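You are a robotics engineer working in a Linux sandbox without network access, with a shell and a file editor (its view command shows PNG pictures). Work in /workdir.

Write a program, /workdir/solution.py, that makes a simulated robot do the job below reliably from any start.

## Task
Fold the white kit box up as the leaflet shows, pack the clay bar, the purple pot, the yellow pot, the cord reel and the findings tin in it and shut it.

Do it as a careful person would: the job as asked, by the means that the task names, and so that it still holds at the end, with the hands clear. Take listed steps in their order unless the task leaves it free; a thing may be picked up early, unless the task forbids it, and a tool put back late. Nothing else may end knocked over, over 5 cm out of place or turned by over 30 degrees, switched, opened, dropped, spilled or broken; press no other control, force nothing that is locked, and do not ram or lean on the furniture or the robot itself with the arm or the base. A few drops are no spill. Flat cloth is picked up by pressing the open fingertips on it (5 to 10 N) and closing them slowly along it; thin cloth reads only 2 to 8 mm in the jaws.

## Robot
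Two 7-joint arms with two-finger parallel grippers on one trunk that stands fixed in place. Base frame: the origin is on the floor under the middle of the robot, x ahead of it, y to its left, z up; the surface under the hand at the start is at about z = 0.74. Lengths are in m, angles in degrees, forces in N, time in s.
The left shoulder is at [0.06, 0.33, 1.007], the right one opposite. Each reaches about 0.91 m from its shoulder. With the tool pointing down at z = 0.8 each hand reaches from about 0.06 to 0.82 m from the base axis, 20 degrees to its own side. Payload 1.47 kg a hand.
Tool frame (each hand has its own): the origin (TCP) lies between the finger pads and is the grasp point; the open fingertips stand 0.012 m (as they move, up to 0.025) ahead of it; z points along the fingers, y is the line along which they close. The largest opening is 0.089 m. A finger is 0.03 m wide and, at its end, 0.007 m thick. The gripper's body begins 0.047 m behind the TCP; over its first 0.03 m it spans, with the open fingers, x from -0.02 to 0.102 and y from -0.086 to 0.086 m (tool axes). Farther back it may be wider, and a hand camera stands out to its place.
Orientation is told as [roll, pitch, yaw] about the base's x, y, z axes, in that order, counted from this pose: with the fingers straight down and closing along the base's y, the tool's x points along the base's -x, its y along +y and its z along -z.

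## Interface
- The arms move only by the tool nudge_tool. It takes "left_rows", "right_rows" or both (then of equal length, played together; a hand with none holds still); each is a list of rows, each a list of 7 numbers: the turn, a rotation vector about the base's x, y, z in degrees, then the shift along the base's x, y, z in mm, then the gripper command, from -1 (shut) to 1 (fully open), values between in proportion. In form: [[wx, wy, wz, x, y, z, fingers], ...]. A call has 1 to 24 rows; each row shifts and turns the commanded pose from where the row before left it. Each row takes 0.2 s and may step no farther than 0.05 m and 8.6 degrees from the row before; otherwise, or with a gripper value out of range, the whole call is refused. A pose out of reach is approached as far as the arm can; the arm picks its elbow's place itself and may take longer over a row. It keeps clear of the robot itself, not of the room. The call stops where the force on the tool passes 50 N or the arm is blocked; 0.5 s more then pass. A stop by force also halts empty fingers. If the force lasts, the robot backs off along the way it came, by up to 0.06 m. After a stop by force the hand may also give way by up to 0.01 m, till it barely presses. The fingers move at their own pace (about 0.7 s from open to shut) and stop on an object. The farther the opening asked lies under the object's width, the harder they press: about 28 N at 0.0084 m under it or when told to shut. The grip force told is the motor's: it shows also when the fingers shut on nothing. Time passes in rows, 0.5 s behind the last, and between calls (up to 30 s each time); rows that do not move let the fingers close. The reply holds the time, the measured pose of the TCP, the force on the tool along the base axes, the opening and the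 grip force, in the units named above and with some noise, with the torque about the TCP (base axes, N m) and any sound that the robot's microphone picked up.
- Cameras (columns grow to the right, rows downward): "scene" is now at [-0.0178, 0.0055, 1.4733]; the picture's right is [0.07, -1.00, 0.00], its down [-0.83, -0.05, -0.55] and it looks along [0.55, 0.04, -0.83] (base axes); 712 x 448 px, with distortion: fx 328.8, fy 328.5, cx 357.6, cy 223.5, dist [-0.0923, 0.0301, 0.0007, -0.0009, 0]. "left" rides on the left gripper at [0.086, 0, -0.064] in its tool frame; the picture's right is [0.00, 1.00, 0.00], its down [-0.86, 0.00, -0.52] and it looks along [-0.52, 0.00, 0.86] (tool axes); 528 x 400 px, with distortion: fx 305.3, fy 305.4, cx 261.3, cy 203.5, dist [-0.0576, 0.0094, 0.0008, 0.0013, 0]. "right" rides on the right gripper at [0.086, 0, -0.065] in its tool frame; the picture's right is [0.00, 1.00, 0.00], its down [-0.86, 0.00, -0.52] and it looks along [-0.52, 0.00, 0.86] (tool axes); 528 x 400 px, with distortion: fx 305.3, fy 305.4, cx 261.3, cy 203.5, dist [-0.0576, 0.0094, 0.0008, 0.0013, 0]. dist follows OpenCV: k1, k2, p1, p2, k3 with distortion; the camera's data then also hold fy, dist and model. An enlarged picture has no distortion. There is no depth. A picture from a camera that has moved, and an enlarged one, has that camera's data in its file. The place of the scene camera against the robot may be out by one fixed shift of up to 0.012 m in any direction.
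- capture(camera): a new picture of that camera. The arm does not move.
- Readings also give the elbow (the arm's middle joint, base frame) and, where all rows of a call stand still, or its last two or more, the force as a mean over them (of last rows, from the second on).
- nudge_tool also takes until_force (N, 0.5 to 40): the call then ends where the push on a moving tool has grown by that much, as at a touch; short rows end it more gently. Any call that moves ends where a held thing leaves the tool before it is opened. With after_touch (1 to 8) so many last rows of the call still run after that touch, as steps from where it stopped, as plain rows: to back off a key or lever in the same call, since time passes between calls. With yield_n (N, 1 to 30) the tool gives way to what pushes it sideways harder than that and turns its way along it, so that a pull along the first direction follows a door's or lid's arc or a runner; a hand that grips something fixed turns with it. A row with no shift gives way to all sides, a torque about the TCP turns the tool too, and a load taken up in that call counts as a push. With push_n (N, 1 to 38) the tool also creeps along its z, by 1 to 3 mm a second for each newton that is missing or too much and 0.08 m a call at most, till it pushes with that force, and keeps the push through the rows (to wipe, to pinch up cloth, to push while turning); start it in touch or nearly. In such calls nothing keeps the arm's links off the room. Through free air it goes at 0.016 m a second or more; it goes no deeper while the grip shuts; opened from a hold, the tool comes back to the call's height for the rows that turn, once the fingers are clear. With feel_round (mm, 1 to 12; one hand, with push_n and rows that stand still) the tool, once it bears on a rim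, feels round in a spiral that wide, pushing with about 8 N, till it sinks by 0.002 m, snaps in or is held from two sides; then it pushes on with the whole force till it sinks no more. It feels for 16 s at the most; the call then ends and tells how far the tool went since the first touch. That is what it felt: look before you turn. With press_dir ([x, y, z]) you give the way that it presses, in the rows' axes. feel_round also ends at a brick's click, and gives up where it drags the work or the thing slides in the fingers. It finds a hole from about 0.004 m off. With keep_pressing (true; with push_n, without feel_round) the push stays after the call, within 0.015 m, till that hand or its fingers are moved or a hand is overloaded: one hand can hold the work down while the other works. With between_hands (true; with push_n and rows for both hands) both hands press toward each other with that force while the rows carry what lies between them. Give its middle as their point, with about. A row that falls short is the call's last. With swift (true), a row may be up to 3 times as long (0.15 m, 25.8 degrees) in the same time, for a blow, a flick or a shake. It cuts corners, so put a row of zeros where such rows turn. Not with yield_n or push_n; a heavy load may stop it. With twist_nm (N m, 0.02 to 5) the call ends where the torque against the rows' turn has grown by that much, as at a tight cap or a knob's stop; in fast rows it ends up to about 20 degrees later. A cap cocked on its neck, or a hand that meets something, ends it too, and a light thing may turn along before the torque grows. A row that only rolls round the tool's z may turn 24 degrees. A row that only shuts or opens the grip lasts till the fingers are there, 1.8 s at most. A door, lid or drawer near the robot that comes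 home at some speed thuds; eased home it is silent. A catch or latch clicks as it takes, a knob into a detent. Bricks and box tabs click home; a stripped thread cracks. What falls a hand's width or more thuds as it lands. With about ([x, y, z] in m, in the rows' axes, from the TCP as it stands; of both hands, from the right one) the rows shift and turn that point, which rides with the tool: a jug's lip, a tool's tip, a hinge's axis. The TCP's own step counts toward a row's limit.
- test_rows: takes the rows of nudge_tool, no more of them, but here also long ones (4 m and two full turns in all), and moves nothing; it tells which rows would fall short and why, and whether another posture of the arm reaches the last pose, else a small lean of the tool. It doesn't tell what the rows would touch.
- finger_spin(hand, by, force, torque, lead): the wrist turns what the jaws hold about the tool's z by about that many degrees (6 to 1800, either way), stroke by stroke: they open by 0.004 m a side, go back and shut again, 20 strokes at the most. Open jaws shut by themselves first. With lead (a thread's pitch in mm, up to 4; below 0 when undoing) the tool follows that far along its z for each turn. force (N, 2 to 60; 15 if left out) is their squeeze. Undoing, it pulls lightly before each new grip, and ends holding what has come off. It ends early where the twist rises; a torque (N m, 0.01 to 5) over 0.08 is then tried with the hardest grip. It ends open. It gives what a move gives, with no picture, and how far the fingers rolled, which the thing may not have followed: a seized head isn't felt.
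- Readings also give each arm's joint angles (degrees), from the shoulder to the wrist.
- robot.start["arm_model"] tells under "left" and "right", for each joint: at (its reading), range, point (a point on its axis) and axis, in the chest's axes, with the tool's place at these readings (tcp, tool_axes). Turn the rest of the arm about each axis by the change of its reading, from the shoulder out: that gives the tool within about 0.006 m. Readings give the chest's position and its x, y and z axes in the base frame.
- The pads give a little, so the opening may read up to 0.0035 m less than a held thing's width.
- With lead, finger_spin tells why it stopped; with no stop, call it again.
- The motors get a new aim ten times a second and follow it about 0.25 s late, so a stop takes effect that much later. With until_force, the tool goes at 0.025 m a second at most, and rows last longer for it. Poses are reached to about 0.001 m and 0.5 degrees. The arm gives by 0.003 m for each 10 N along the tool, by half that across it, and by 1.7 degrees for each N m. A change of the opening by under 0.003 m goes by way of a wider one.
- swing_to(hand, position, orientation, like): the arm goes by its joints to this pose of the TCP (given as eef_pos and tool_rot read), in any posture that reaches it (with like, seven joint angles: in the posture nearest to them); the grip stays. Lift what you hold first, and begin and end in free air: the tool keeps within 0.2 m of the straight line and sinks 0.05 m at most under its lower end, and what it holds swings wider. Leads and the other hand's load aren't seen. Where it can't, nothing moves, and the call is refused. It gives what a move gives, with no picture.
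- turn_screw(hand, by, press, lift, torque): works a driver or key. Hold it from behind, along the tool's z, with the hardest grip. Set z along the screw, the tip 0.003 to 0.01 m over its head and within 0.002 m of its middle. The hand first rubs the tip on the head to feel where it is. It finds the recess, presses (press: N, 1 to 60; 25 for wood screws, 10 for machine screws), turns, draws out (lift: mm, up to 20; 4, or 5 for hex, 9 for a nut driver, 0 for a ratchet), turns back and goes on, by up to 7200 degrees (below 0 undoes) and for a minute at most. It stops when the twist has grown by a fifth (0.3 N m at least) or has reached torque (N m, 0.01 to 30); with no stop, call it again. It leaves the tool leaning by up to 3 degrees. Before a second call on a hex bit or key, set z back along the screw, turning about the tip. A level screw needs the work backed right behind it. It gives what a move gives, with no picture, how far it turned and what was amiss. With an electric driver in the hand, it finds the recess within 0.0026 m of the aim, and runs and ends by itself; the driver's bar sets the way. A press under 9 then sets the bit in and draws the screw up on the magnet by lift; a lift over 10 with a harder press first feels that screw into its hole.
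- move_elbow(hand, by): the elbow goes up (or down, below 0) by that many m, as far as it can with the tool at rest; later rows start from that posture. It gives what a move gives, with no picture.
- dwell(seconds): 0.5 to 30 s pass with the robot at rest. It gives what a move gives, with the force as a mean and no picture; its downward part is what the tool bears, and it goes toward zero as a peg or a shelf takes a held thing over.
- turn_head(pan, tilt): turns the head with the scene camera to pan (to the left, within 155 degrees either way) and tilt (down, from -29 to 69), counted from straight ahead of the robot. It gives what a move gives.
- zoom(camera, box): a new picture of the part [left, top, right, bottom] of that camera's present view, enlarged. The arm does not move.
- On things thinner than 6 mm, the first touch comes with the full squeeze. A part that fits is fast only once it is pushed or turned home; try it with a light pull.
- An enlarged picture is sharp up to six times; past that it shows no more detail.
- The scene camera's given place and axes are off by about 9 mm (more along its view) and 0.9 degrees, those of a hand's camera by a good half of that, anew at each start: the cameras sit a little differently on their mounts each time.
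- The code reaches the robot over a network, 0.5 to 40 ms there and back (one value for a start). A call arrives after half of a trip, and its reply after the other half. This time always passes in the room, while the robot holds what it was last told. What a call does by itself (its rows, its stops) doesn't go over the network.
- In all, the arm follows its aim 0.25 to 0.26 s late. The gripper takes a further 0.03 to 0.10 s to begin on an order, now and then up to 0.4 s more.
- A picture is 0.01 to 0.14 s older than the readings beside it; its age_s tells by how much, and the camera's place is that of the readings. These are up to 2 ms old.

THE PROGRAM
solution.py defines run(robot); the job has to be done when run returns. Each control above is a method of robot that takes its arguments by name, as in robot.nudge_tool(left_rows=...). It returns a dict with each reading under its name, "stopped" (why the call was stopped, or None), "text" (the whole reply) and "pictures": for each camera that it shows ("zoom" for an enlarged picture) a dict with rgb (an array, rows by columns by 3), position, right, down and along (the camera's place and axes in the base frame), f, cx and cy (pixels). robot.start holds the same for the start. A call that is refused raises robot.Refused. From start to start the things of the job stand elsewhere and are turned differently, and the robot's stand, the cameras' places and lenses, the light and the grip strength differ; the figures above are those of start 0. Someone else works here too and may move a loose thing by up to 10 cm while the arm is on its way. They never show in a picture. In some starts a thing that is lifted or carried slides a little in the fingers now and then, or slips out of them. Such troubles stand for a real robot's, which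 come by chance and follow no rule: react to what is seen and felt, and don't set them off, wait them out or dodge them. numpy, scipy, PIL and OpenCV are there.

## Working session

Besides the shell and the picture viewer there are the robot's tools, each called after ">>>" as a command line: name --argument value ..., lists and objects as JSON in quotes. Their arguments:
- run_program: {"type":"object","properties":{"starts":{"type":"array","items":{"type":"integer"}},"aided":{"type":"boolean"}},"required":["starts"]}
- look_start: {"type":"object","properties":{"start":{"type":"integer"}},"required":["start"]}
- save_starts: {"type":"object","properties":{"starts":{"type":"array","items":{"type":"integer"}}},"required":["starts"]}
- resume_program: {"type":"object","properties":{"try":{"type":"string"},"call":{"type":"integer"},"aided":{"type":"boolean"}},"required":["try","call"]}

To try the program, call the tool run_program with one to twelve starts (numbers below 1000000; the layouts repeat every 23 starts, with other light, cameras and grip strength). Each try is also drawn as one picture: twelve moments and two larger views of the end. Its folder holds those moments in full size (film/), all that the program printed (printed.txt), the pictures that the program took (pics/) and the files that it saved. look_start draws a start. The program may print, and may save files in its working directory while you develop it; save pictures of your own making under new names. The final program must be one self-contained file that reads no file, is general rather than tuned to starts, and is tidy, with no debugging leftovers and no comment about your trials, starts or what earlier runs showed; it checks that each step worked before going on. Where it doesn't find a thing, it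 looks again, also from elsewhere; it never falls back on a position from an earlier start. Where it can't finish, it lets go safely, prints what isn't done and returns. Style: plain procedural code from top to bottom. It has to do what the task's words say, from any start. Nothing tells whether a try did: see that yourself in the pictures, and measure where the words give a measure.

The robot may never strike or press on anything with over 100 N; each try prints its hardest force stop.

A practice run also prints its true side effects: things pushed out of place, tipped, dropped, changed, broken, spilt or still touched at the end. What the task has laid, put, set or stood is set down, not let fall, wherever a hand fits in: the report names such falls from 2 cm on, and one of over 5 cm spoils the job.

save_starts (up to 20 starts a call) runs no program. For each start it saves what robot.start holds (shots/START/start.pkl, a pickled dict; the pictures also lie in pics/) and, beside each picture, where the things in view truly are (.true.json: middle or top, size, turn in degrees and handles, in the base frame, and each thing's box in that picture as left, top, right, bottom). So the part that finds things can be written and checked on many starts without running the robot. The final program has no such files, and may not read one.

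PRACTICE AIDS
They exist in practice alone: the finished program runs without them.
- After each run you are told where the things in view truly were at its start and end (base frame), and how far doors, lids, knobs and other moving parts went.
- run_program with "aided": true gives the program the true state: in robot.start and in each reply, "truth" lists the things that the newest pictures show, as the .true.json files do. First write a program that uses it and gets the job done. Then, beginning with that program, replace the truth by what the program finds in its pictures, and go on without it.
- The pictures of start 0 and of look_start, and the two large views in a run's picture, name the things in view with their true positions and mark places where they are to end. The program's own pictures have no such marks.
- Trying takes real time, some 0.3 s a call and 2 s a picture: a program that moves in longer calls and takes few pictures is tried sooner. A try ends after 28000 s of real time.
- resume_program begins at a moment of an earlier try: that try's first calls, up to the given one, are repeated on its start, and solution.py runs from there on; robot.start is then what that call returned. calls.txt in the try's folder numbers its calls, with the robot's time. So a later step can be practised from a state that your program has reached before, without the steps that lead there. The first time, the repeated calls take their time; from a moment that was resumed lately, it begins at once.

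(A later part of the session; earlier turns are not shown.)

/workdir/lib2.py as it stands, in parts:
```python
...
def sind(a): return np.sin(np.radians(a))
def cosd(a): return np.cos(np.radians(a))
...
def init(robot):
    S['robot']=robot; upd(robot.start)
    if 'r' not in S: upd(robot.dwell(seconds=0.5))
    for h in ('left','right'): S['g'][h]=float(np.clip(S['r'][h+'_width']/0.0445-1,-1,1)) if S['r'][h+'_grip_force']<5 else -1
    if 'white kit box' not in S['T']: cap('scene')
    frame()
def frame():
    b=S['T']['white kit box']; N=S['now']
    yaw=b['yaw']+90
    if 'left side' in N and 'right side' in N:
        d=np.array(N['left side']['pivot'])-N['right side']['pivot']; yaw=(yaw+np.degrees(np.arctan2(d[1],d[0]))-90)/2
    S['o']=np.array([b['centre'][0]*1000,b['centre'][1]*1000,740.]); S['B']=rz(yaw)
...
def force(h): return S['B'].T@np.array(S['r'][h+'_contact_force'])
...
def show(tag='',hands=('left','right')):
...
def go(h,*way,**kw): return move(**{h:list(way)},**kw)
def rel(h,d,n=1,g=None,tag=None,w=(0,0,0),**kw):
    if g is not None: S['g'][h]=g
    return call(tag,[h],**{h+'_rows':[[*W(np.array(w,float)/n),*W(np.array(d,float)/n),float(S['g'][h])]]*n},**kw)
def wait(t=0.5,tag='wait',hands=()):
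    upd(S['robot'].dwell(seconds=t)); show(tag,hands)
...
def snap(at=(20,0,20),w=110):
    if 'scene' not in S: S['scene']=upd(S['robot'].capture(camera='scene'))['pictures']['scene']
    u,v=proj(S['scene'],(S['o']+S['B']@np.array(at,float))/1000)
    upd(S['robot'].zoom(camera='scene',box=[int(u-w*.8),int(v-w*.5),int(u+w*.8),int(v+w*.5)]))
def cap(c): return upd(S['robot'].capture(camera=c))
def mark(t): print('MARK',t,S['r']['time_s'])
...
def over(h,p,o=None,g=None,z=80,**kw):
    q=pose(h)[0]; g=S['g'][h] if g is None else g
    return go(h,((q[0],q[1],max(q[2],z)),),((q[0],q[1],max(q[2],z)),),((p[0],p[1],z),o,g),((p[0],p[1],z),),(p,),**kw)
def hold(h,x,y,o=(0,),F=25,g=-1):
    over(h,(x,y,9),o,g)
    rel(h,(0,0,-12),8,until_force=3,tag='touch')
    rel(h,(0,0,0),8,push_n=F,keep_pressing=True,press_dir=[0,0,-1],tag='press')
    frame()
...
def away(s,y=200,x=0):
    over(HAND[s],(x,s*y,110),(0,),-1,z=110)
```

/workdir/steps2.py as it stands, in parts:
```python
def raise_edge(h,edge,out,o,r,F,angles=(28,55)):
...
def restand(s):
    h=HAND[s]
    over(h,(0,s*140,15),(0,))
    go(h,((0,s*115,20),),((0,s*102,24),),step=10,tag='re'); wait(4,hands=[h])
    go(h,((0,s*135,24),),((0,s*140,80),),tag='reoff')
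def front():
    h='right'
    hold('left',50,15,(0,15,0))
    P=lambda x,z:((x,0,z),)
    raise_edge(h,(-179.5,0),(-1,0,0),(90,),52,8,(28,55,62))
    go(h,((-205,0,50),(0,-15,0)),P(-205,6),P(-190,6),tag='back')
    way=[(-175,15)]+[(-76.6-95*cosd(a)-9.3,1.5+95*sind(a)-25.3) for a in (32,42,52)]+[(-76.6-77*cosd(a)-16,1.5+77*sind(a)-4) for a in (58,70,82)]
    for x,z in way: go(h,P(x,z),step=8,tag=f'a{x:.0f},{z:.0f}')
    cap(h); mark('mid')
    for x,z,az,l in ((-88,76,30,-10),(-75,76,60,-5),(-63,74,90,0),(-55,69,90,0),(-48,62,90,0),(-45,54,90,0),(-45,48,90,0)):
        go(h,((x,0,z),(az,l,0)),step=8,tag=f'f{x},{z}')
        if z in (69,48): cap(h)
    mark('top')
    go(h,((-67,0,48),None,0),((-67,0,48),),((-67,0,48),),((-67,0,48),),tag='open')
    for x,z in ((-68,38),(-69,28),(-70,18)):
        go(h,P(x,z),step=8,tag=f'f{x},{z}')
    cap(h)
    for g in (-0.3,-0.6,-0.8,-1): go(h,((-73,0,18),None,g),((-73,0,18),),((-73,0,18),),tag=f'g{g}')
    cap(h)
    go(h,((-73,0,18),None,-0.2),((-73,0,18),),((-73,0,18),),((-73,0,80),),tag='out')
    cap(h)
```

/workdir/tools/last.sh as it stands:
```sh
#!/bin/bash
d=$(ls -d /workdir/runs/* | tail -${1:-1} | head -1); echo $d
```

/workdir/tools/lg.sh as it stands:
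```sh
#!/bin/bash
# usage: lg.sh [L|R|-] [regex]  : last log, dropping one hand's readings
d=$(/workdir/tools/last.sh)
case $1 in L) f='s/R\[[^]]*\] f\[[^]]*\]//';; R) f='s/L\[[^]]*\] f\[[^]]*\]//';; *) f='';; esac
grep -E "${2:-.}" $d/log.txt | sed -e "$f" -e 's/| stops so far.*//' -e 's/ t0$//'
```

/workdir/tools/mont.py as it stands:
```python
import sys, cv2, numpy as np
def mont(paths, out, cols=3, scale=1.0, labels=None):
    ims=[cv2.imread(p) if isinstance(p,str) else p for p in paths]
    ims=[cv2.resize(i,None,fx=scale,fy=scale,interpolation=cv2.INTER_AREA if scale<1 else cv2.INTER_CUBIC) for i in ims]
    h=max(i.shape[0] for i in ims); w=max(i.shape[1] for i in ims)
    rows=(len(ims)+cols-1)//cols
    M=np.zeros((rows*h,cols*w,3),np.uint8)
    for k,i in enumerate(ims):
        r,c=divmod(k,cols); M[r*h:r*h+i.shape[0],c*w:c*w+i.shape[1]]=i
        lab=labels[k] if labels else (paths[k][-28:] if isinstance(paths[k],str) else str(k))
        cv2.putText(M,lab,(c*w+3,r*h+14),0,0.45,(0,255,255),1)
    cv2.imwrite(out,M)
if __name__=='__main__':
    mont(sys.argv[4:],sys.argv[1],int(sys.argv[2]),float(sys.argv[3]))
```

View /workdir/view/a.png

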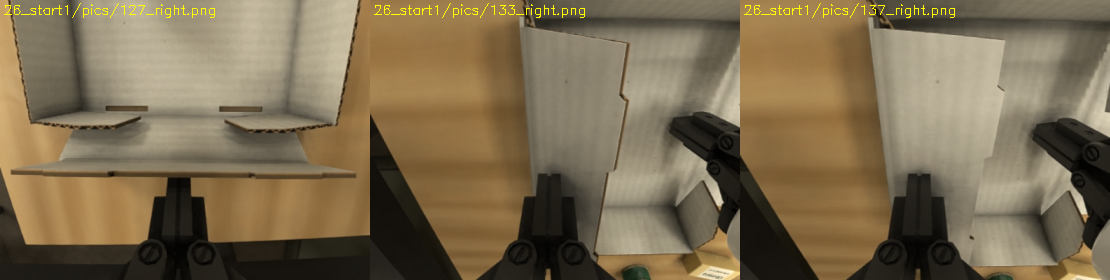

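```bash
cd /workdir && python3 - <<'E'
s=open('steps2.py').read()
s=s[:s.index('def front')]+'''def front():
    h='right'
    hold('left',50,15,(0,15,0))
    P=lambda x,z:((x,0,z),)
    raise_edge(h,(-179.5,0),(-1,0,0),(90,),52,8,(28,55,62))
    go(h,((-205,0,50),(0,-15,0)),P(-205,6),P(-190,6),tag='back')
    way=[(-175,15)]+[(-76.6-95*cosd(a)-9.3,1.5+95*sind(a)-25.3) for a in (32,42,52)]+[(-76.6-77*cosd(a)-16,1.5+77*sind(a)-4) for a in (58,70,82,92)]
    go(h,*[P(x,z) for x,z in way],step=10,tag='up'); wait(4,hands=[h])
    go(h,P(-130,72),((-175,0,55),(90,0,0)),tag='rel')
    mark('up')
def clamp(F=14):
    h='left'
    over(h,(74,0,66),(0,),1,z=90)
    rel(h,(0,0,-30),10,until_force=10,tag='ears')
    rel(h,(0,0,0),8,push_n=F,keep_pressing=True,press_dir=[0,0,-1],tag='press')
    frame(); cap(h)
def roll():
    h='right'
    P=lambda x,z:((x,0,z),)
    for x,z in ((-140,58),(-120,68),(-100,74),(-80,76),(-66,74),(-58,68),(-53,61),(-51,54),(-51,46)):
        go(h,P(x,z),step=8,tag=f'f{x},{z}')
        if z in (68,46): cap(h)
    mark('top')
    go(h,((-70,0,46),None,0),((-70,0,46),),((-70,0,46),),((-70,0,46),),tag='open')
    for x,z in ((-70,38),(-70,28),(-70,18)):
        go(h,P(x,z),step=8,tag=f'f{x},{z}')
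    cap(h)
    for g in (-0.3,-0.6,-0.8,-1): go(h,((-73,0,18),None,g),((-73,0,18),),((-73,0,18),),tag=f'g{g}')
    cap(h)
    go(h,((-73,0,18),None,-0.2),((-73,0,18),),((-73,0,18),),((-73,0,80),),tag='out')
    cap(h)
'''
open('steps2.py','w').write(s)
E
cat lib2.py steps2.py > solution.py; cat >> solution.py <<'E'
def run(robot):
    init(robot); snap()
    hold('left',0,60); restand(-1); away(1); hold('right',0,-60); restand(1); away(-1,150)
    front(); clamp(); roll()
E
```

```text
(no output)
```

>>> resume_program --try "025_start1" --call 61 --aided true

```text
start 1: the program ran to its end; ended at 215 s after 44 calls; force stops 0; side effects: kit box right back ear is still touched; kit box left back ear is still touched; kit box inner is still touched; picture: runs/027_start1/film.png
truly, at the start (base frame, m): white kit box middle [0.452, 0.022, 0.741], turned -93.0 degrees; clay bar middle [0.616, -0.189, 0.751], turned 156.0 degrees; white kit box inside top [0.453, 0.022, 0.743], turned -93.0 degrees; purple pot middle [0.814, -0.069, 0.752], turned 102.0 degrees; yellow pot middle [0.819, -0.151, 0.752], turned -52.0 degrees; cord reel middle [0.519, -0.214, 0.752], turned 44.0 degrees; findings tin middle [0.431, -0.196, 0.75], turned 174.0 degrees; white kit box left side middle [0.457, 0.136, 0.741], turned to 0.0 degrees (shut 90.0, open 0.0); white kit box left front ear middle [0.355, 0.141, 0.741], turned to -0.0 degrees (shut 90.0, open 0.0); white kit box left back ear middle [0.558, 0.13, 0.741], turned to 0.0 degrees (shut 90.0, open 0.0); white kit box front wall middle [0.35, 0.027, 0.741], turned to -0.0 degrees (shut 90.0, open 0.0); white kit box back wall middle [0.553, 0.017, 0.741], turned to -0.0 degrees (shut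 90.0, open 0.0); white kit box wall top middle [0.323, 0.029, 0.741], turned to -0.0 degrees (shut 90.0, open 0.0); white kit box inner wall middle [0.295, 0.03, 0.741], turned to 0.0 degrees (shut 90.0, open 0.0); white kit box right side middle [0.446, -0.091, 0.741], turned to 0.0 degrees (shut 90.0, open 0.0); leaflet middle [0.61, -0.359, 0.873], turned -180.0 degrees
truly, at the end (base frame, m): white kit box middle [0.471, 0.022, 0.743], turned -93.0 degrees; clay bar middle [0.616, -0.189, 0.751], turned 156.0 degrees; white kit box inside top [0.473, 0.022, 0.744], turned -93.0 degrees; purple pot middle [0.814, -0.069, 0.752], turned 102.0 degrees; cord reel middle [0.519, -0.214, 0.752], turned 44.0 degrees; findings tin middle [0.431, -0.196, 0.75], turned 174.0 degrees; white kit box inner wall middle [0.395, 0.026, 0.821], turned to 9.8 degrees (shut 90.0, open 0.0); white kit box back wall middle [0.572, 0.017, 0.741], turned to 1.2 degrees (shut 90.0, open 0.0); white kit box wall top middle [0.386, 0.026, 0.796], turned to 23.6 degrees (shut 90.0, open 0.0); white kit box right back ear middle [0.545, -0.042, 0.765], turned to 84.2 degrees (shut 90.0, open 0.0); white kit box left back ear middle [0.551, 0.079, 0.765], turned to 82.6 degrees (shut 90.0, open 0.0); white kit box front wall middle [0.39, 0.026, 0.769], turned to 77.1 degrees (shut 90.0, open 0.0); white kit box left front ear middle [0.401, 0.085, 0.768], turned to 89.3 degrees (shut 90.0, open 0.0); white kit box right side middle [0.467, -0.066, 0.768], turned to 92.0 degrees (shut 90.0, open 0.0); white kit box left side middle [0.476, 0.11, 0.768], turned to 92.0 degrees (shut 90.0, open 0.0); white kit box lid middle [0.668, 0.012, 0.742], turned to -0.1 degrees (shut 90.0, open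 0.0)
truly, parts that move: white kit box left side turns from 90 (shut) to 0 (open) degrees: 0 at the start, 0 to 92 on the way, 92 at the end; white kit box left front ear turns from 90 (shut) to 0 (open) degrees: -0 at the start, -0 to 89.3 on the way, 89.3 at the end; white kit box left back ear turns from 90 (shut) to 0 (open) degrees: 0 at the start, 0 to 87.5 on the way, 82.6 at the end; white kit box front wall turns from 90 (shut) to 0 (open) degrees: -0 at the start, -0 to 77.1 on the way, 77.1 at the end; white kit box back wall turns from 90 (shut) to 0 (open) degrees: -0 at the start, -0 to 1.2 on the way, 1.2 at the end; white kit box wall top turns from 90 (shut) to 0 (open) degrees: -0 at the start, -0 to 38.3 on the way, 23.6 at the end; white kit box inner wall turns from 90 (shut) to 0 (open) degrees: 0 at the start, 0 to 21.3 on the way, 9.8 at the end; white kit box right side turns from 90 (shut) to 0 (open) degrees: 0 at the start, 0 to 92 on the way, 92 at the end
```

```bash
cd /workdir && tools/lg.sh - | sed -n '/back:/,$p';  d=$(tools/last.sh); python3 tools/mont.py view/a.png 3 0.7 $(ls $d/pics/*left.png | tail -1) $(ls $d/pics/*right.png | tail -5)
```

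```text
[190] back: R[-187.5 0.5 4.6] f[1.7 0.2 0.9] 
[195] up: R[-91.1 1.3 77.2] f[-1.7 -0.7 2.8] FW65 WT36 IW17 
[199] wait: R[-91. 1.4 77.3] f[-2.7 -0.7 3.2] 
[202] rel: R[-175.3 -0.8 53.5] f[-0. 0.5 -0.6] FW35 WT17 IW7 
MARK up 202.5
[207] ears: L[68.3 -1.2 25.4] f[0.5 -1.2 8. ] w90 LS89 RS92 RF88 LB85 RB87 box[5 1 1] y-93
[209] press: L[69.3 1.2 13.6] f[-0.1 0.9 9.7] w92 LS92 LB84 RB86 
[212] f-140,58: R[-141.2 -0.3 58.3] f[-0.3 0.1 0.5] LB83 RB84 FW45 WT20 IW9 
[213] f-120,68: R[-120.5 -0.6 67.5] f[-1.4 -0.1 0.4] FW56 WT23 IW10 
[214] f-100,74: R[-99.5 1.1 73.9] f[-1.9 -0.2 0.2] FW70 BW1 box[0 0 3] y-93 t1
[215] f-80,76: R[-90.2 0.5 74.4] f[-1.3 1.4 0.6] RF89 FW77 | right hand out of reach, approached as far as the arm can: row 2 (row 2: the arm would meet the other arm; short by 0.004 m and 0.0 degrees)
```

View /workdir/view/a.png

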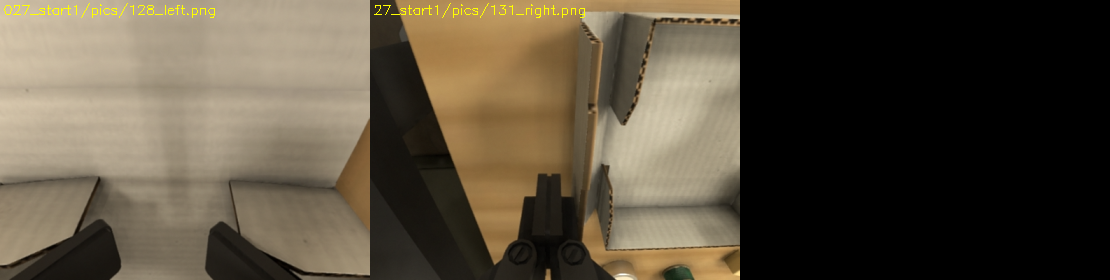

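```bash
cd /workdir && grep -n ' 202.5' runs/027_start1/calls.txt; python3 - <<'E'
s=open('steps2.py').read()
s=s[:s.index('def clamp')]+'''def clamp(g=0.1,F=14,x=74):
    h='left'
    over(h,(x,0,50),(0,),g,z=90)
    for k in range(10):
        rel(h,(0,0,-5),2,tag='ears')
        if force(h)[2]>F: break
    cap(h); cap('right')
def roll():
    h='right'
    Y=-20; o=(90,0,-15)
    P=lambda x,z:((x,Y,z+4),o)
    for x,z in ((-170,58),(-140,58),(-120,68),(-100,74),(-80,76),(-66,74),(-58,68),(-53,61),(-51,54),(-51,46)):
        go(h,P(x,z),step=8,tag=f'f{x},{z}')
        if z in (68,46): cap(h)
    mark('top')
    go(h,(*P(-70,46),0),P(-70,46),P(-70,46),P(-70,46),tag='open')
    for x,z in ((-70,38),(-70,28),(-70,18)):
        go(h,P(x,z),step=8,tag=f'f{x},{z}')
    cap(h)
    for g in (-0.3,-0.6,-0.8,-1): go(h,(*P(-73,18),g),P(-73,18),P(-73,18),tag=f'g{g}')
    cap(h)
    go(h,(*P(-73,18),-0.2),P(-73,18),P(-73,18),P(-73,80),tag='out')
    cap(h)
'''
open('steps2.py','w').write(s)
E
cat lib2.py steps2.py > solution.py; cat >> solution.py <<'E'
def run(robot):
    init(robot); snap()
    go('right',((-175,0,90),),((-120,-40,120),(0,-25,-10)))
    clamp(0.35); clamp(0.1)
    rel('left',(0,0,0),8,push_n=14,keep_pressing=True,press_dir=[0,0,-1],tag='press'); frame()
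    go('right',((-175,-20,100),(90,0,-15)))
    roll()
E
```

```text
95:95 202.5 s nudge_tool
```

>>> resume_program --try "027_start1" --call 95 --aided true

```text
start 1: the program ran to its end; ended at 257 s after 52 calls; force stops 0; side effects: kit box is still touched; kit box inner is still touched; kit box back is still touched; kit box left back ear is still touched; picture: runs/028_start1/film.png
truly, at the start (base frame, m): white kit box middle [0.452, 0.022, 0.741], turned -93.0 degrees; clay bar middle [0.616, -0.189, 0.751], turned 156.0 degrees; white kit box inside top [0.453, 0.022, 0.743], turned -93.0 degrees; purple pot middle [0.814, -0.069, 0.752], turned 102.0 degrees; yellow pot middle [0.819, -0.151, 0.752], turned -52.0 degrees; cord reel middle [0.519, -0.214, 0.752], turned 44.0 degrees; findings tin middle [0.431, -0.196, 0.75], turned 174.0 degrees; white kit box left side middle [0.457, 0.136, 0.741], turned to 0.0 degrees (shut 90.0, open 0.0); white kit box left front ear middle [0.355, 0.141, 0.741], turned to -0.0 degrees (shut 90.0, open 0.0); white kit box left back ear middle [0.558, 0.13, 0.741], turned to 0.0 degrees (shut 90.0, open 0.0); white kit box front wall middle [0.35, 0.027, 0.741], turned to -0.0 degrees (shut 90.0, open 0.0); white kit box back wall middle [0.553, 0.017, 0.741], turned to -0.0 degrees (shut 90.0, open 0.0); white kit box wall top middle [0.323, 0.029, 0.741], turned to -0.0 degrees (shut 90.0, open 0.0); white kit box inner wall middle [0.295, 0.03, 0.741], turned to 0.0 degrees (shut 90.0, open 0.0); white kit box right side middle [0.446, -0.091, 0.741], turned to 0.0 degrees (shut 90.0, open 0.0); leaflet middle [0.61, -0.359, 0.873], turned -180.0 degrees
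truly, at the end (base frame, m): white kit box middle [0.462, 0.015, 0.741], turned -91.0 degrees; white kit box inside top [0.463, 0.015, 0.743], turned -91.0 degrees; purple pot middle [0.814, -0.069, 0.752], turned 102.0 degrees; yellow pot middle [0.819, -0.151, 0.752], turned -52.0 degrees; cord reel middle [0.519, -0.214, 0.752], turned 44.0 degrees; findings tin middle [0.431, -0.196, 0.75], turned 174.0 degrees; white kit box back wall middle [0.563, 0.013, 0.741], turned to 0.1 degrees (shut 90.0, open 0.0); white kit box inner wall middle [0.393, 0.016, 0.809], turned to 12.7 degrees (shut 90.0, open 0.0); white kit box wall top middle [0.372, 0.016, 0.791], turned to 56.4 degrees (shut 90.0, open 0.0); white kit box front wall middle [0.377, 0.016, 0.765], turned to 71.7 degrees (shut 90.0, open 0.0); white kit box right front ear middle [0.386, -0.051, 0.773], turned to 86.7 degrees (shut 90.0, open 0.0); white kit box right back ear middle [0.542, -0.057, 0.772], turned to 72.2 degrees (shut 90.0, open 0.0); white kit box left back ear middle [0.542, 0.083, 0.772], turned to 76.4 degrees (shut 90.0, open 0.0); white kit box left front ear middle [0.389, 0.083, 0.773], turned to 89.1 degrees (shut 90.0, open 0.0); white kit box lid middle [0.659, 0.012, 0.742], turned to -0.0 degrees (shut 90.0, open 0.0); white kit box right side middle [0.46, -0.081, 0.765], turned to 74.3 degrees (shut 90.0, open 0.0)
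truly, parts that move: white kit box left side turns from 90 (shut) to 0 (open) degrees: 0 at the start, 0 to 89.5 on the way, 74.7 at the end; white kit box left front ear turns from 90 (shut) to 0 (open) degrees: -0 at the start, -0 to 133.8 on the way, 89.1 at the end; white kit box left back ear turns from 90 (shut) to 0 (open) degrees: 0 at the start, 0 to 87.5 on the way, 76.4 at the end; white kit box front wall turns from 90 (shut) to 0 (open) degrees: -0 at the start, -0 to 101 on the way, 71.7 at the end; white kit box back wall turns from 90 (shut) to 0 (open) degrees: -0 at the start, -0.2 to 0.9 on the way, 0.1 at the end; white kit box wall top turns from 90 (shut) to 0 (open) degrees: -0 at the start, -0 to 78.2 on the way, 56.4 at the end; white kit box inner wall turns from 90 (shut) to 0 (open) degrees: 0 at the start, 0 to 23 on the way, 12.7 at the end; white kit box right side turns from 90 (shut) to 0 (open) degrees: 0 at the start, 0 to 90.8 on the way, 74.3 at the end
```

```bash
cd /workdir && tools/lg.sh - ;  d=$(tools/last.sh); python3 tools/mont.py view/a.png 4 0.7 $(ls $d/pics/*left.png | tail -2) $(ls $d/pics/*right.png | tail -7)
```

```text
[210] ears: L[66.9 3.3 30.9] f[-0.3 0.8 3.2] w59 LS74 RS74 RF86 LB86 RB87 FW34 WT18 IW8 box[-1 1 1] y-93
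[212] ears: L[65.8 2.8 24.3] f[0.2 0.4 2.1] w59 LS76 RS75 RB85 box[-1 3 1] y-93
[213] ears: L[66. 2.7 17.3] f[-0.1 0.1 1.9] w60 LS82 RS82 LB84 
[214] ears: L[65.7 2.8 12.5] f[-0.3 1.3 2.6] w60 LS84 RS84 
[215] ears: L[66.2 3.2 8.4] f[0.7 1. 3.2] w60 LB83 RB83 
[216] ears: L[68.1 3. 7.3] f[-0.3 2.2 9.1] w59 LS85 RS86 LB81 RB81 
[217] ears: L[70.7 2.7 6.6] f[1.6 3.8 14.3] w58 LS87 LB79 RB79 
[220] ears: L[68.4 0.5 35.1] f[-0.4 -0.5 0. ] w48 LS73 RS72 box[-9 4 2] y-93
[221] ears: L[68.8 0.3 30. ] f[-0.7 -1. -0.9] w48 
[222] ears: L[68.7 0.4 25.3] f[-0.6 0.1 -0.6] w48 RB78 
[223] ears: L[68.9 0.4 19.9] f[-0. 0.2 -0.3] w48 RB76 box[-9 2 1] y-93
[224] ears: L[68.8 0.2 15.6] f[0.5 -0.6 0.3] w48 
[225] ears: L[69.4 1.4 10.6] f[-0.7 0.4 -0.2] w48 RB75 
[226] ears: L[70.3 1. 5.7] f[-0.6 0.2 0.3] w48 RB73 
[227] ears: L[70.3 0.5 5.1] f[-2.4 2.3 8. ] w50 
[228] ears: L[70.7 -0.1 5. ] f[-4.7 3.8 15. ] w51 
[230] press: L[70.9 -0.1 5. ] f[-2.6 1.6 12.6] w50 
[234] f-170,58: R[-169.8 -20.7 62.4] f[0.3 -0.6 0.4] 
[237] f-140,58: R[-140.4 -20.5 61.3] f[0.1 -0.4 0. ] LF89 FW43 WT23 IW10 box[1 -1 1] y-92
[239] f-120,68: R[-120.8 -20. 72.4] f[-0.7 -0. 1.3] FW55 
[240] f-100,74: R[-99.4 -19.9 77.4] f[-1.5 -0.4 0.3] FW69 WT25 
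[241] f-80,76: R[-79.6 -19.9 79.4] f[-1.9 -0.9 0.5] FW82 box[1 -1 3] y-92 t1
[242] f-66,74: R[-66.8 -20.8 78.6] f[-2.1 0.3 0.7] LF96 RF97 FW90 
[243] f-58,68: R[-58.2 -20.4 72.9] f[-2.8 -2.2 1.7] LF110 RF108 FW96 WT30 IW12 box[1 -1 1] y-92
[244] f-53,61: R[-51.5 -19.8 67.4] f[-1.7 -0.9 5.1] RS70 LF120 FW98 WT40 IW16 
[245] f-51,54: R[-47.3 -19.8 63.4] f[-0.6 -2.7 12.8] LF131 FW100 WT46 
[246] f-51,46: R[-46.4 -19.6 61.8] f[-1.3 -8.3 32.5] LF134 WT48 
MARK top 246.2
[248] open: R[-76.2 -18.1 34.6] f[0.5 1.7 6.8] w49 RS74 LF113 FW70 WT78 IW17 
[249] f-70,38: R[-71.4 -21.6 41.3] f[-0.8 0.7 4.3] w48 LF114 FW78 WT73 IW14 
[250] f-70,28: R[-69.1 -19.8 34.8] f[0.7 -0.7 5.6] w48 
[251] f-70,18: R[-68.1 -18.8 26.9] f[1. 0.7 12.9] w49 RS75 IW16 
[252] g-0.3: R[-69.9 -18.8 26.7] f[4.3 0.9 15.5] w49 LS75 WT70 IW19 
[253] g-0.6: R[-70.9 -19. 26.4] f[5.7 3.7 17.1] w49 LF113 FW77 IW20 
[254] g-0.8: R[-71.8 -18.9 26.4] f[7. 7.1 19.3] w49 IW22 
[256] g-1: R[-72.4 -19.3 25.8] f[7.6 10.8 20.5] w48 FW76 IW23 
[257] out: R[-81.9 -30.8 65.1] f[-1.3 -0.4 0.9] w37 RS74 LF89 LB76 FW72 WT56 IW13 box[-1 -7 1] y-91 t0 STOP stopped in row 5 (right hand): the held thing left the tool; the commanded pose is now the measured one
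```

View /workdir/view/a.png

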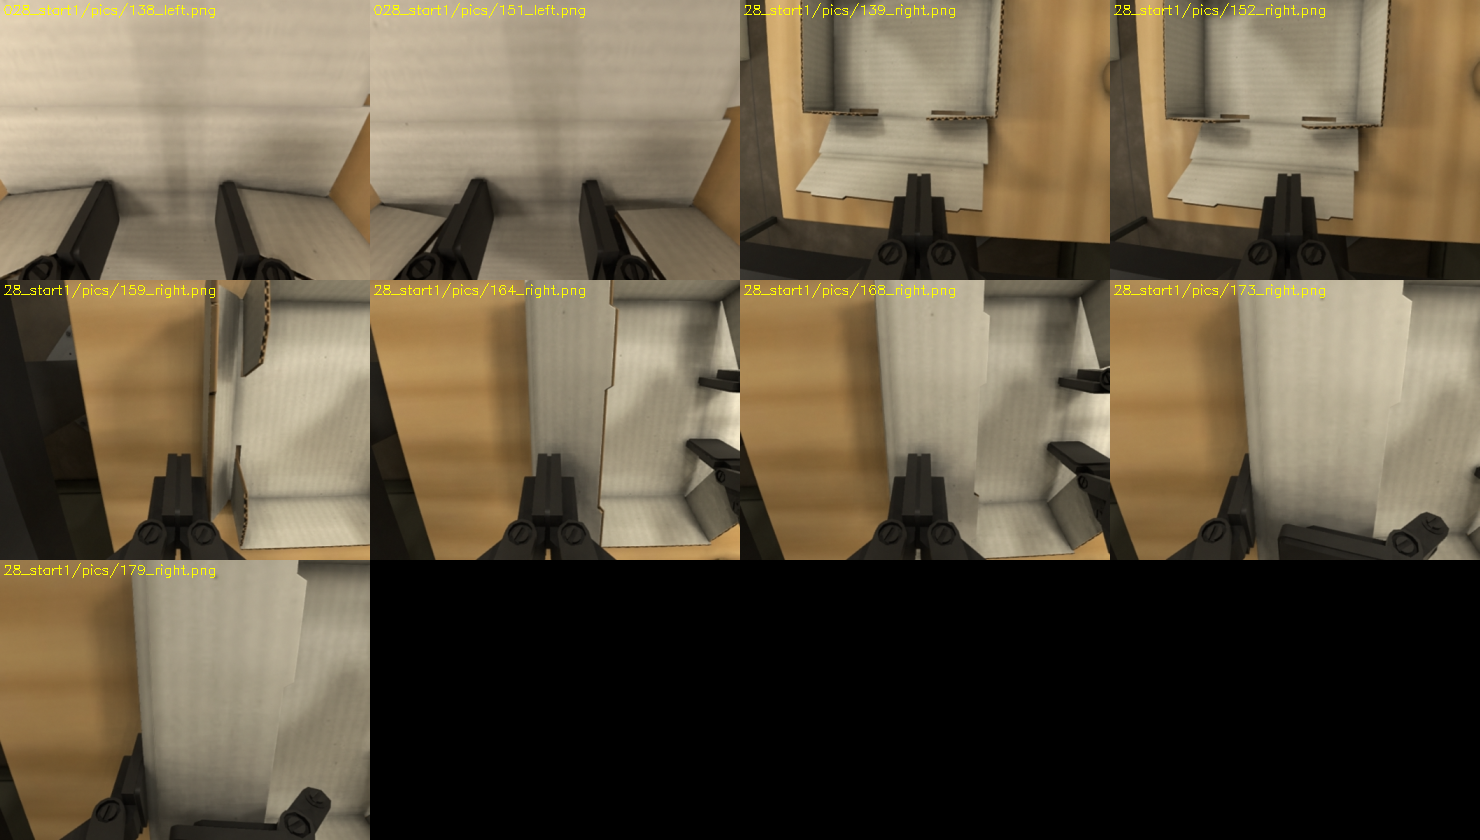

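```bash
cd /workdir && python3 - <<'E'
s=open('steps2.py').read()
s=s[:s.index('def clamp')]+'''def clamp(g=0.6,F=14,x=74):
    h='left'
    rel(h,(0,0,40),2)
    over(h,(x,0,55),(0,),g,z=90)
    for k in range(12):
        rel(h,(0,0,-5),2,tag='ears')
        if force(h)[2]>F: break
    cap(h)
def roll():
    h='right'
    Y=-20; o=(90,0,-15)
    P=lambda x,z:((x,Y,z+4),o)
    go(h,*[P(x,z) for x,z in ((-170,58),(-140,58),(-120,68),(-100,74),(-80,74))],step=10,tag='up')
    for x,z in ((-66,72),(-56,66),(-50,58),(-47,50),(-43,43),(-41,36),(-43,29),(-44,22),(-46,15),(-49,14),(-52,14),(-54,14),(-56,14),(-58,14),(-60,14)):
        go(h,P(x,z),step=8,tag=f'f{x},{z}')
        if z in (50,29): cap(h)
    cap(h)
    go(h,P(-40,14),P(-40,80),tag='out')
    cap(h)
'''
open('steps2.py','w').write(s)
E
cat lib2.py steps2.py > solution.py; cat >> solution.py <<'E'
def run(robot):
    init(robot); snap()
    clamp()
    rel('left',(0,0,0),8,push_n=18,keep_pressing=True,press_dir=[0,0,-1],tag='press'); frame()
    roll()
E
```

```text
(no output)
```

>>> resume_program --try "027_start1" --call 95 --aided true

```text
start 1: the program ran to its end; ended at 238 s after 36 calls; force stops 0; side effects: kit box back is still touched; kit box lid is still touched; kit box inner is still touched; kit box left back ear is still touched; picture: runs/029_start1/film.png
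truly, at the start (base frame, m): white kit box middle [0.452, 0.022, 0.741], turned -93.0 degrees; clay bar middle [0.616, -0.189, 0.751], turned 156.0 degrees; white kit box inside top [0.453, 0.022, 0.743], turned -93.0 degrees; purple pot middle [0.814, -0.069, 0.752], turned 102.0 degrees; yellow pot middle [0.819, -0.151, 0.752], turned -52.0 degrees; cord reel middle [0.519, -0.214, 0.752], turned 44.0 degrees; findings tin middle [0.431, -0.196, 0.75], turned 174.0 degrees; white kit box left side middle [0.457, 0.136, 0.741], turned to 0.0 degrees (shut 90.0, open 0.0); white kit box left front ear middle [0.355, 0.141, 0.741], turned to -0.0 degrees (shut 90.0, open 0.0); white kit box left back ear middle [0.558, 0.13, 0.741], turned to 0.0 degrees (shut 90.0, open 0.0); white kit box front wall middle [0.35, 0.027, 0.741], turned to -0.0 degrees (shut 90.0, open 0.0); white kit box back wall middle [0.553, 0.017, 0.741], turned to -0.0 degrees (shut 90.0, open 0.0); white kit box wall top middle [0.323, 0.029, 0.741], turned to -0.0 degrees (shut 90.0, open 0.0); white kit box inner wall middle [0.295, 0.03, 0.741], turned to 0.0 degrees (shut 90.0, open 0.0); white kit box right side middle [0.446, -0.091, 0.741], turned to 0.0 degrees (shut 90.0, open 0.0); leaflet middle [0.61, -0.359, 0.873], turned -180.0 degrees
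truly, at the end (base frame, m): white kit box middle [0.431, 0.025, 0.741], turned -94.0 degrees; clay bar middle [0.616, -0.189, 0.751], turned 156.0 degrees; white kit box inside top [0.433, 0.025, 0.743], turned -94.0 degrees; purple pot middle [0.814, -0.069, 0.752], turned 102.0 degrees; yellow pot middle [0.819, -0.151, 0.752], turned -52.0 degrees; findings tin middle [0.431, -0.196, 0.75], turned 174.0 degrees; white kit box back wall middle [0.533, 0.019, 0.741], turned to 0.0 degrees (shut 90.0, open 0.0); white kit box inner wall middle [0.375, 0.029, 0.772], turned to 51.9 degrees (shut 90.0, open 0.0); white kit box wall top middle [0.357, 0.03, 0.791], turned to 91.1 degrees (shut 90.0, open 0.0); white kit box front wall middle [0.354, 0.03, 0.766], turned to 88.0 degrees (shut 90.0, open 0.0); white kit box right front ear middle [0.354, -0.03, 0.766], turned to 89.5 degrees (shut 90.0, open 0.0); white kit box right back ear middle [0.51, -0.043, 0.766], turned to 70.4 degrees (shut 90.0, open 0.0); white kit box right side middle [0.426, -0.064, 0.766], turned to 89.2 degrees (shut 90.0, open 0.0); white kit box left back ear middle [0.526, 0.087, 0.766], turned to 50.9 degrees (shut 90.0, open 0.0); white kit box lid middle [0.628, 0.013, 0.741], turned to 0.0 degrees (shut 90.0, open 0.0); white kit box left side middle [0.437, 0.114, 0.766], turned to 90.2 degrees (shut 90.0, open 0.0)
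truly, parts that move: white kit box left side turns from 90 (shut) to 0 (open) degrees: 0 at the start, 0 to 92 on the way, 90.2 at the end; white kit box left front ear turns from 90 (shut) to 0 (open) degrees: -0 at the start, -0 to 90.1 on the way, 89.5 at the end; white kit box left back ear turns from 90 (shut) to 0 (open) degrees: 0 at the start, 0 to 87.4 on the way, 50.9 at the end; white kit box front wall turns from 90 (shut) to 0 (open) degrees: -0 at the start, -0 to 90.5 on the way, 88 at the end; white kit box back wall turns from 90 (shut) to 0 (open) degrees: -0 at the start, -0 to 2.7 on the way, 0 at the end; white kit box wall top turns from 90 (shut) to 0 (open) degrees: -0 at the start, -0 to 97.3 on the way, 91.1 at the end; white kit box inner wall turns from 90 (shut) to 0 (open) degrees: 0 at the start, 0 to 61.9 on the way, 51.9 at the end; white kit box right side turns from 90 (shut) to 0 (open) degrees: 0 at the start, 0 to 92 on the way, 89.2 at the end
```

```bash
cd /workdir && tools/lg.sh - ;  d=$(tools/last.sh); python3 tools/mont.py view/a.png 5 0.55 $(ls $d/pics/*left.png | tail -1) $(ls $d/pics/*right.png | tail -4)
```

```text
[208] ears: L[74.6 0. 51.4] f[0.7 0.2 -0.3] w71 LS72 RS74 LF89 RF86 LB87 RB89 FW34 WT18 IW8 box[0 0 1] y-93
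[209] ears: L[75.4 -1.1 48.2] f[0.8 1.1 2.7] w71 
[210] ears: L[76.5 -2. 44.9] f[0. -0.4 5.6] w72 LS78 RS78 LB86 RB87 
[211] ears: L[76.2 -2.1 39.7] f[1. -0.5 5.8] w72 LS84 RS84 
[212] ears: L[76.2 -2.3 33.8] f[-0.3 0.3 4.6] w73 LS89 RS89 
[213] ears: L[76.7 -2.6 30.9] f[-1.2 0.1 7. ] w73 LS92 RS92 
[214] ears: L[77.4 -2.5 29.7] f[0.9 0.8 10.9] w74 
[215] ears: L[75.5 -2.9 22.7] f[-0.1 -1.3 7.5] w74 RB88 
[216] ears: L[76.7 -3.7 18.3] f[-0.2 -1.4 8.8] w75 LB85 RB87 
[217] ears: L[76.6 -4.5 14.7] f[-0.7 -0.8 9.5] w75 
[218] ears: L[77.8 -4.8 12.5] f[0.3 -0.6 12.5] w77 LB84 RB86 
[219] ears: L[79.9 -5.2 11.6] f[-1.7 1.5 19.8] w77 BW2 box[0 0 4] y-93 t2
[221] press: L[79.8 -5.1 11.7] f[-0.2 -0.8 18.6] w76 
[224] up: R[-79.6 -20.9 76.9] f[-2.3 0.3 0.4] RF89 FW84 WT25 IW10 
[226] f-66,72: R[-68.3 -20.3 75.8] f[-4.3 -1.2 1.9] LF90 FW90 WT29 
[227] f-56,66: R[-55.4 -17.8 71.6] f[-4. 0.5 3. ] WT46 IW17 BW1 
[228] f-50,58: R[-47.9 -18.9 62.4] f[-2.2 1.5 3.1] LB82 WT63 BW0 box[0 0 1] y-93
[228] f-47,50: R[-46.9 -19. 57. ] f[-3.5 0.9 6.9] WT69 IW24 
[230] f-43,43: R[-41.7 -20.7 48.7] f[-1.5 1.8 7.9] WT70 IW40 
[230] f-41,36: R[-39.8 -22.1 37.5] f[1.3 1.1 4.4] WT76 IW52 
[231] f-43,29: R[-41.9 -21.8 33.6] f[1.6 -0.9 3.9] WT80 IW56 
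[232] f-44,22: R[-43.4 -19.3 25.9] f[2.9 -0.4 5.6] WT87 IW60 
[233] f-46,15: R[-45.2 -19.3 19. ] f[4. 0.5 4.2] FW89 WT97 
[234] f-49,14: R[-45.8 -19.4 18.4] f[6.5 2. 3.8] IW61 
[235] f-52,14: R[-47.8 -21.4 18.7] f[13. -1.4 4.6] LB80 RB84 box[-2 -1 1] y-92
[236] f-54,14: R[-51.4 -22.7 18.7] f[15.6 -3.3 3. ] LB77 RB83 box[-6 -2 1] y-91
[237] f-56,14: R[-54.2 -20.7 18.5] f[17.1 -6.5 4.8] box[-8 0 1] y-92
[238] f-58,14: R[-72. -16.7 12.6] f[2.5 0.6 0.6] LS90 RS89 LB51 RB70 FW88 WT91 IW52 box[-40 3 1] y-94 t0 STOP stopped in row 1 (left hand): the held thing left the tool; the commanded pose is now the measured one
```

View /workdir/view/a.png

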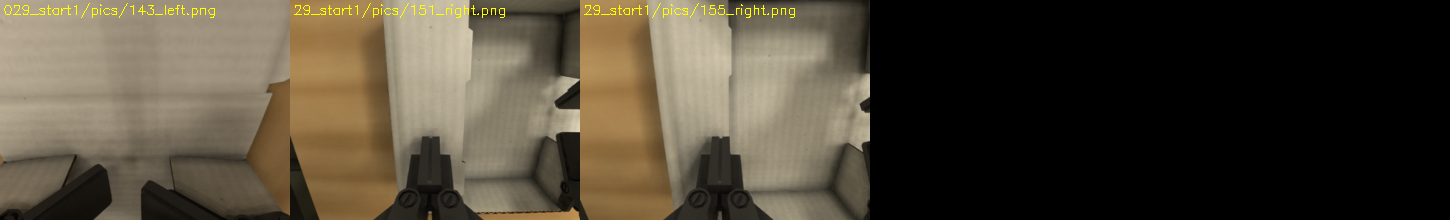

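```bash
cd /workdir && python3 - <<'E'
s=open('steps2.py').read()
s=s[:s.index('def clamp')]+'''def clamp(g=0.6,F=9,x=74):
    h='left'
    rel(h,(0,0,40),2)
    over(h,(x,0,55),(0,),g,z=90)
    rel(h,(0,0,-27),14,until_force=9,tag='ears')
    rel(h,(0,0,0),5,push_n=F,keep_pressing=True,press_dir=[0,0,-1],tag='press'); frame()
def roll():
    h='right'
    Y=-20; o=(90,0,-15)
    P=lambda x,z,l=0:((x,Y,z+4),(90,l,-15))
    go(h,*[P(x,z) for x,z in ((-170,58),(-140,58),(-120,68),(-100,74),(-80,74))],step=10,tag='up')
    go(h,*[P(x,z) for x,z in ((-66,72),(-56,66),(-50,58),(-46,50),(-42,43),(-40,36),(-41,29),(-43,22),(-44,17))],step=8,tag='roll')
    wait(6,hands=[h])
    go(h,P(-36,24),P(-33,40),P(-38,60),P(-50,90),step=10,tag='rel'); wait(2); cap(h); mark('rolled')
def pinch():
    h='right'; Y=-20
    P=lambda x,z,l=0:((x,Y,z+4),(90,l,-15))
    go(h,(*P(-68,90,-25),0.25),P(-68,90,-25),P(-68,90,-25),tag='open')
    for x,z,l in ((-68,55,-25),(-68,45,-25),(-69,38,-22),(-70,31,-17),(-71,25,-10),(-72,20,-5),(-73,14,0)):
        go(h,P(x,z,l),step=8,tag=f'f{x},{z}')
    cap(h)
    for g in (-0.1,-0.3,-0.5,-0.7,-1): go(h,(*P(-73,14),g),P(-73,14),P(-73,14),tag=f'g{g}')
    cap(h)
    rel(h,(0,0,0),3,g=-0.3,tag='open')
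    go(h,P(-73,80),tag='out'); rel('left',(0,0,60),3,tag='out')
    cap(h)
'''
open('steps2.py','w').write(s)
E
cat lib2.py steps2.py > solution.py; cat >> solution.py <<'E'
def run(robot):
    init(robot); snap()
    clamp(); roll(); pinch()
E
```

```text
(no output)
```

>>> resume_program --try "027_start1" --call 95 --aided true

```text
start 1: the program ran to its end; ended at 243 s after 21 calls; force stops 0; side effects: kit box inner is still touched; kit box right back ear is still touched; kit box left back ear is still touched; picture: runs/030_start1/film.png
truly, at the start (base frame, m): white kit box middle [0.452, 0.022, 0.741], turned -93.0 degrees; clay bar middle [0.616, -0.189, 0.751], turned 156.0 degrees; white kit box inside top [0.453, 0.022, 0.743], turned -93.0 degrees; purple pot middle [0.814, -0.069, 0.752], turned 102.0 degrees; yellow pot middle [0.819, -0.151, 0.752], turned -52.0 degrees; cord reel middle [0.519, -0.214, 0.752], turned 44.0 degrees; findings tin middle [0.431, -0.196, 0.75], turned 174.0 degrees; white kit box left side middle [0.457, 0.136, 0.741], turned to 0.0 degrees (shut 90.0, open 0.0); white kit box left front ear middle [0.355, 0.141, 0.741], turned to -0.0 degrees (shut 90.0, open 0.0); white kit box left back ear middle [0.558, 0.13, 0.741], turned to 0.0 degrees (shut 90.0, open 0.0); white kit box front wall middle [0.35, 0.027, 0.741], turned to -0.0 degrees (shut 90.0, open 0.0); white kit box back wall middle [0.553, 0.017, 0.741], turned to -0.0 degrees (shut 90.0, open 0.0); white kit box wall top middle [0.323, 0.029, 0.741], turned to -0.0 degrees (shut 90.0, open 0.0); white kit box inner wall middle [0.295, 0.03, 0.741], turned to 0.0 degrees (shut 90.0, open 0.0); white kit box right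 side middle [0.446, -0.091, 0.741], turned to 0.0 degrees (shut 90.0, open 0.0); leaflet middle [0.61, -0.359, 0.873], turned -180.0 degrees
truly, at the end (base frame, m): white kit box middle [0.479, 0.013, 0.741], turned -88.0 degrees; white kit box inside top [0.481, 0.013, 0.743], turned -88.0 degrees; purple pot middle [0.814, -0.069, 0.752], turned 102.0 degrees; yellow pot middle [0.819, -0.151, 0.752], turned -52.0 degrees; findings tin middle [0.431, -0.196, 0.75], turned 174.0 degrees; white kit box inner wall middle [0.394, 0.01, 0.787], turned to 45.8 degrees (shut 90.0, open 0.0); white kit box front wall middle [0.385, 0.009, 0.759], turned to 43.8 degrees (shut 90.0, open 0.0); white kit box wall top middle [0.369, 0.008, 0.778], turned to 76.2 degrees (shut 90.0, open 0.0); white kit box right front ear middle [0.408, -0.049, 0.765], turned to 89.4 degrees (shut 90.0, open 0.0); white kit box back wall middle [0.58, 0.018, 0.741], turned to 0.1 degrees (shut 90.0, open 0.0); white kit box right back ear middle [0.551, -0.045, 0.765], turned to 97.5 degrees (shut 90.0, open 0.0); white kit box left back ear middle [0.551, 0.077, 0.765], turned to 87.6 degrees (shut 90.0, open 0.0); white kit box left front ear middle [0.403, 0.069, 0.765], turned to 89.4 degrees (shut 90.0, open 0.0); white kit box right side middle [0.483, -0.075, 0.766], turned to 92.0 degrees (shut 90.0, open 0.0); white kit box left side middle [0.475, 0.101, 0.766], turned to 92.0 degrees (shut 90.0, open 0.0); white kit box lid middle [0.676, 0.022, 0.742], turned to -0.1 degrees (shut 90.0, open 0.0)
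truly, parts that move: white kit box left side turns from 90 (shut) to 0 (open) degrees: 0 at the start, 0 to 92 on the way, 92 at the end; white kit box left front ear turns from 90 (shut) to 0 (open) degrees: -0 at the start, -0 to 89.6 on the way, 89.4 at the end; white kit box left back ear turns from 90 (shut) to 0 (open) degrees: 0 at the start, 0 to 94.6 on the way, 87.6 at the end; white kit box front wall turns from 90 (shut) to 0 (open) degrees: -0 at the start, -0 to 89.2 on the way, 43.8 at the end; white kit box back wall turns from 90 (shut) to 0 (open) degrees: -0 at the start, -0 to 0.4 on the way, 0.1 at the end; white kit box wall top turns from 90 (shut) to 0 (open) degrees: -0 at the start, -0 to 88.9 on the way, 76.2 at the end; white kit box inner wall turns from 90 (shut) to 0 (open) degrees: 0 at the start, 0 to 66 on the way, 45.8 at the end; white kit box right side turns from 90 (shut) to 0 (open) degrees: 0 at the start, 0 to 92 on the way, 92 at the end
```

```bash
cd /workdir && tools/lg.sh - ;  d=$(tools/last.sh); python3 tools/mont.py view/a.png 4 0.65 $(ls $d/pics/*right.png | tail -4)
```

```text
[212] ears: L[76. -1.6 34.1] f[0.2 0. 4.7] w73 LS89 RS89 RF86 LB85 RB87 FW34 WT18 IW8 box[0 0 1] y-93
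[213] press: L[76.1 -2.2 30.8] f[-0.2 0.9 8.1] w73 LS92 RS92 LF89 
[217] up: R[-80.1 -20.5 77.1] f[-1.3 0. 1.5] RF89 RB88 FW82 WT26 IW11 
[221] roll: R[-39.2 -18.6 26. ] f[3.3 1. 4.7] LB88 RB92 FW89 WT85 IW66 box[5 -1 1] y-92
[228] wait: R[-40.4 -18.8 24.1] f[1.8 0.6 3.9] WT89 
[231] rel: R[-53.4 -20.7 90.5] f[0.3 -0.8 0.4] FW50 WT51 IW37 
[233] wait: 
MARK rolled 233.2
[235] open: R[-68.6 -20. 95.2] f[0.9 0. 0.2] w55 
[237] f-68,55: R[-70.4 -19.2 59.7] f[-5.5 -0.8 6.8] w56 FW42 WT78 IW44 
[238] f-68,45: R[-67.7 -19.7 49.8] f[-2.7 1.4 4.1] w57 LB94 RB100 FW44 IW43 box[12 -1 1] y-91
[239] f-69,38: R[-69.2 -18.2 42.5] f[-2.9 2.4 4.9] w58 FW45 
[240] f-70,31: R[-68.4 -18.7 39.3] f[-1.1 4.4 7.7] w59 RB101 
[241] f-71,25: R[-69.6 -20.2 28.9] f[1.2 5. 8.2] w59 LB90 RB99 WT76 IW45 box[9 -5 1] y-89
[242] f-72,20: R[-71.9 -21.2 25. ] f[-0.7 4.5 9.6] w59 LB89 FW44 
[243] f-73,14: R[-74.7 -23. 16.2] f[-1.6 -2.1 2.9] w59 LB88 RB98 box[8 -7 1] y-88 t0 STOP stopped in row 2 (right hand): the held thing left the tool; the commanded pose is now the measured one
```

View /workdir/view/a.png

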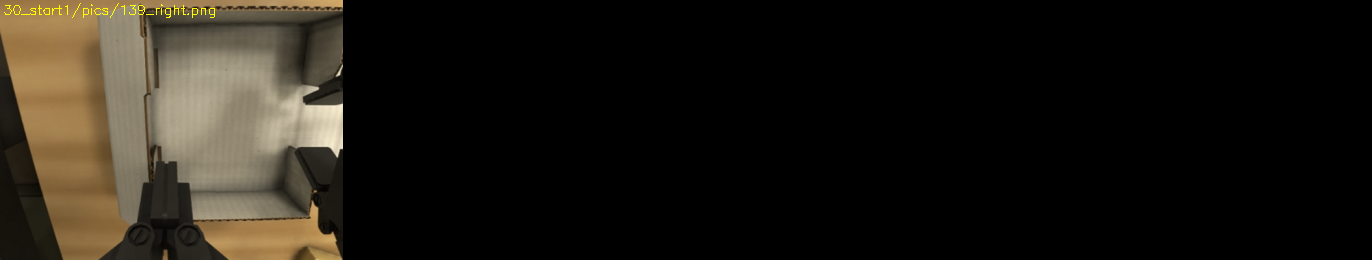

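```bash
cd /workdir && grep -nE ' 22[0-9]\.' runs/030_start1/calls.txt; cat lib2.py steps2.py > solution.py; cat >> solution.py <<'E'
def run(robot):
    init(robot); snap(); h='right'
    rel('left',(0,0,45),3,tag='up'); rel('left',(0,0,0),4,g=-1); show()
    hold('left',50,15,(0,15,0),F=35); show()
    for k in range(9):
        rel(h,(-3,0,0.7),2,tag='push')
    cap(h)
    rel(h,(20,0,0),3,tag='off'); rel(h,(0,0,70),3,tag='off'); cap(h)
E
```

```text
103:103 221.3 s nudge_tool
104:104 227.8 s dwell
```

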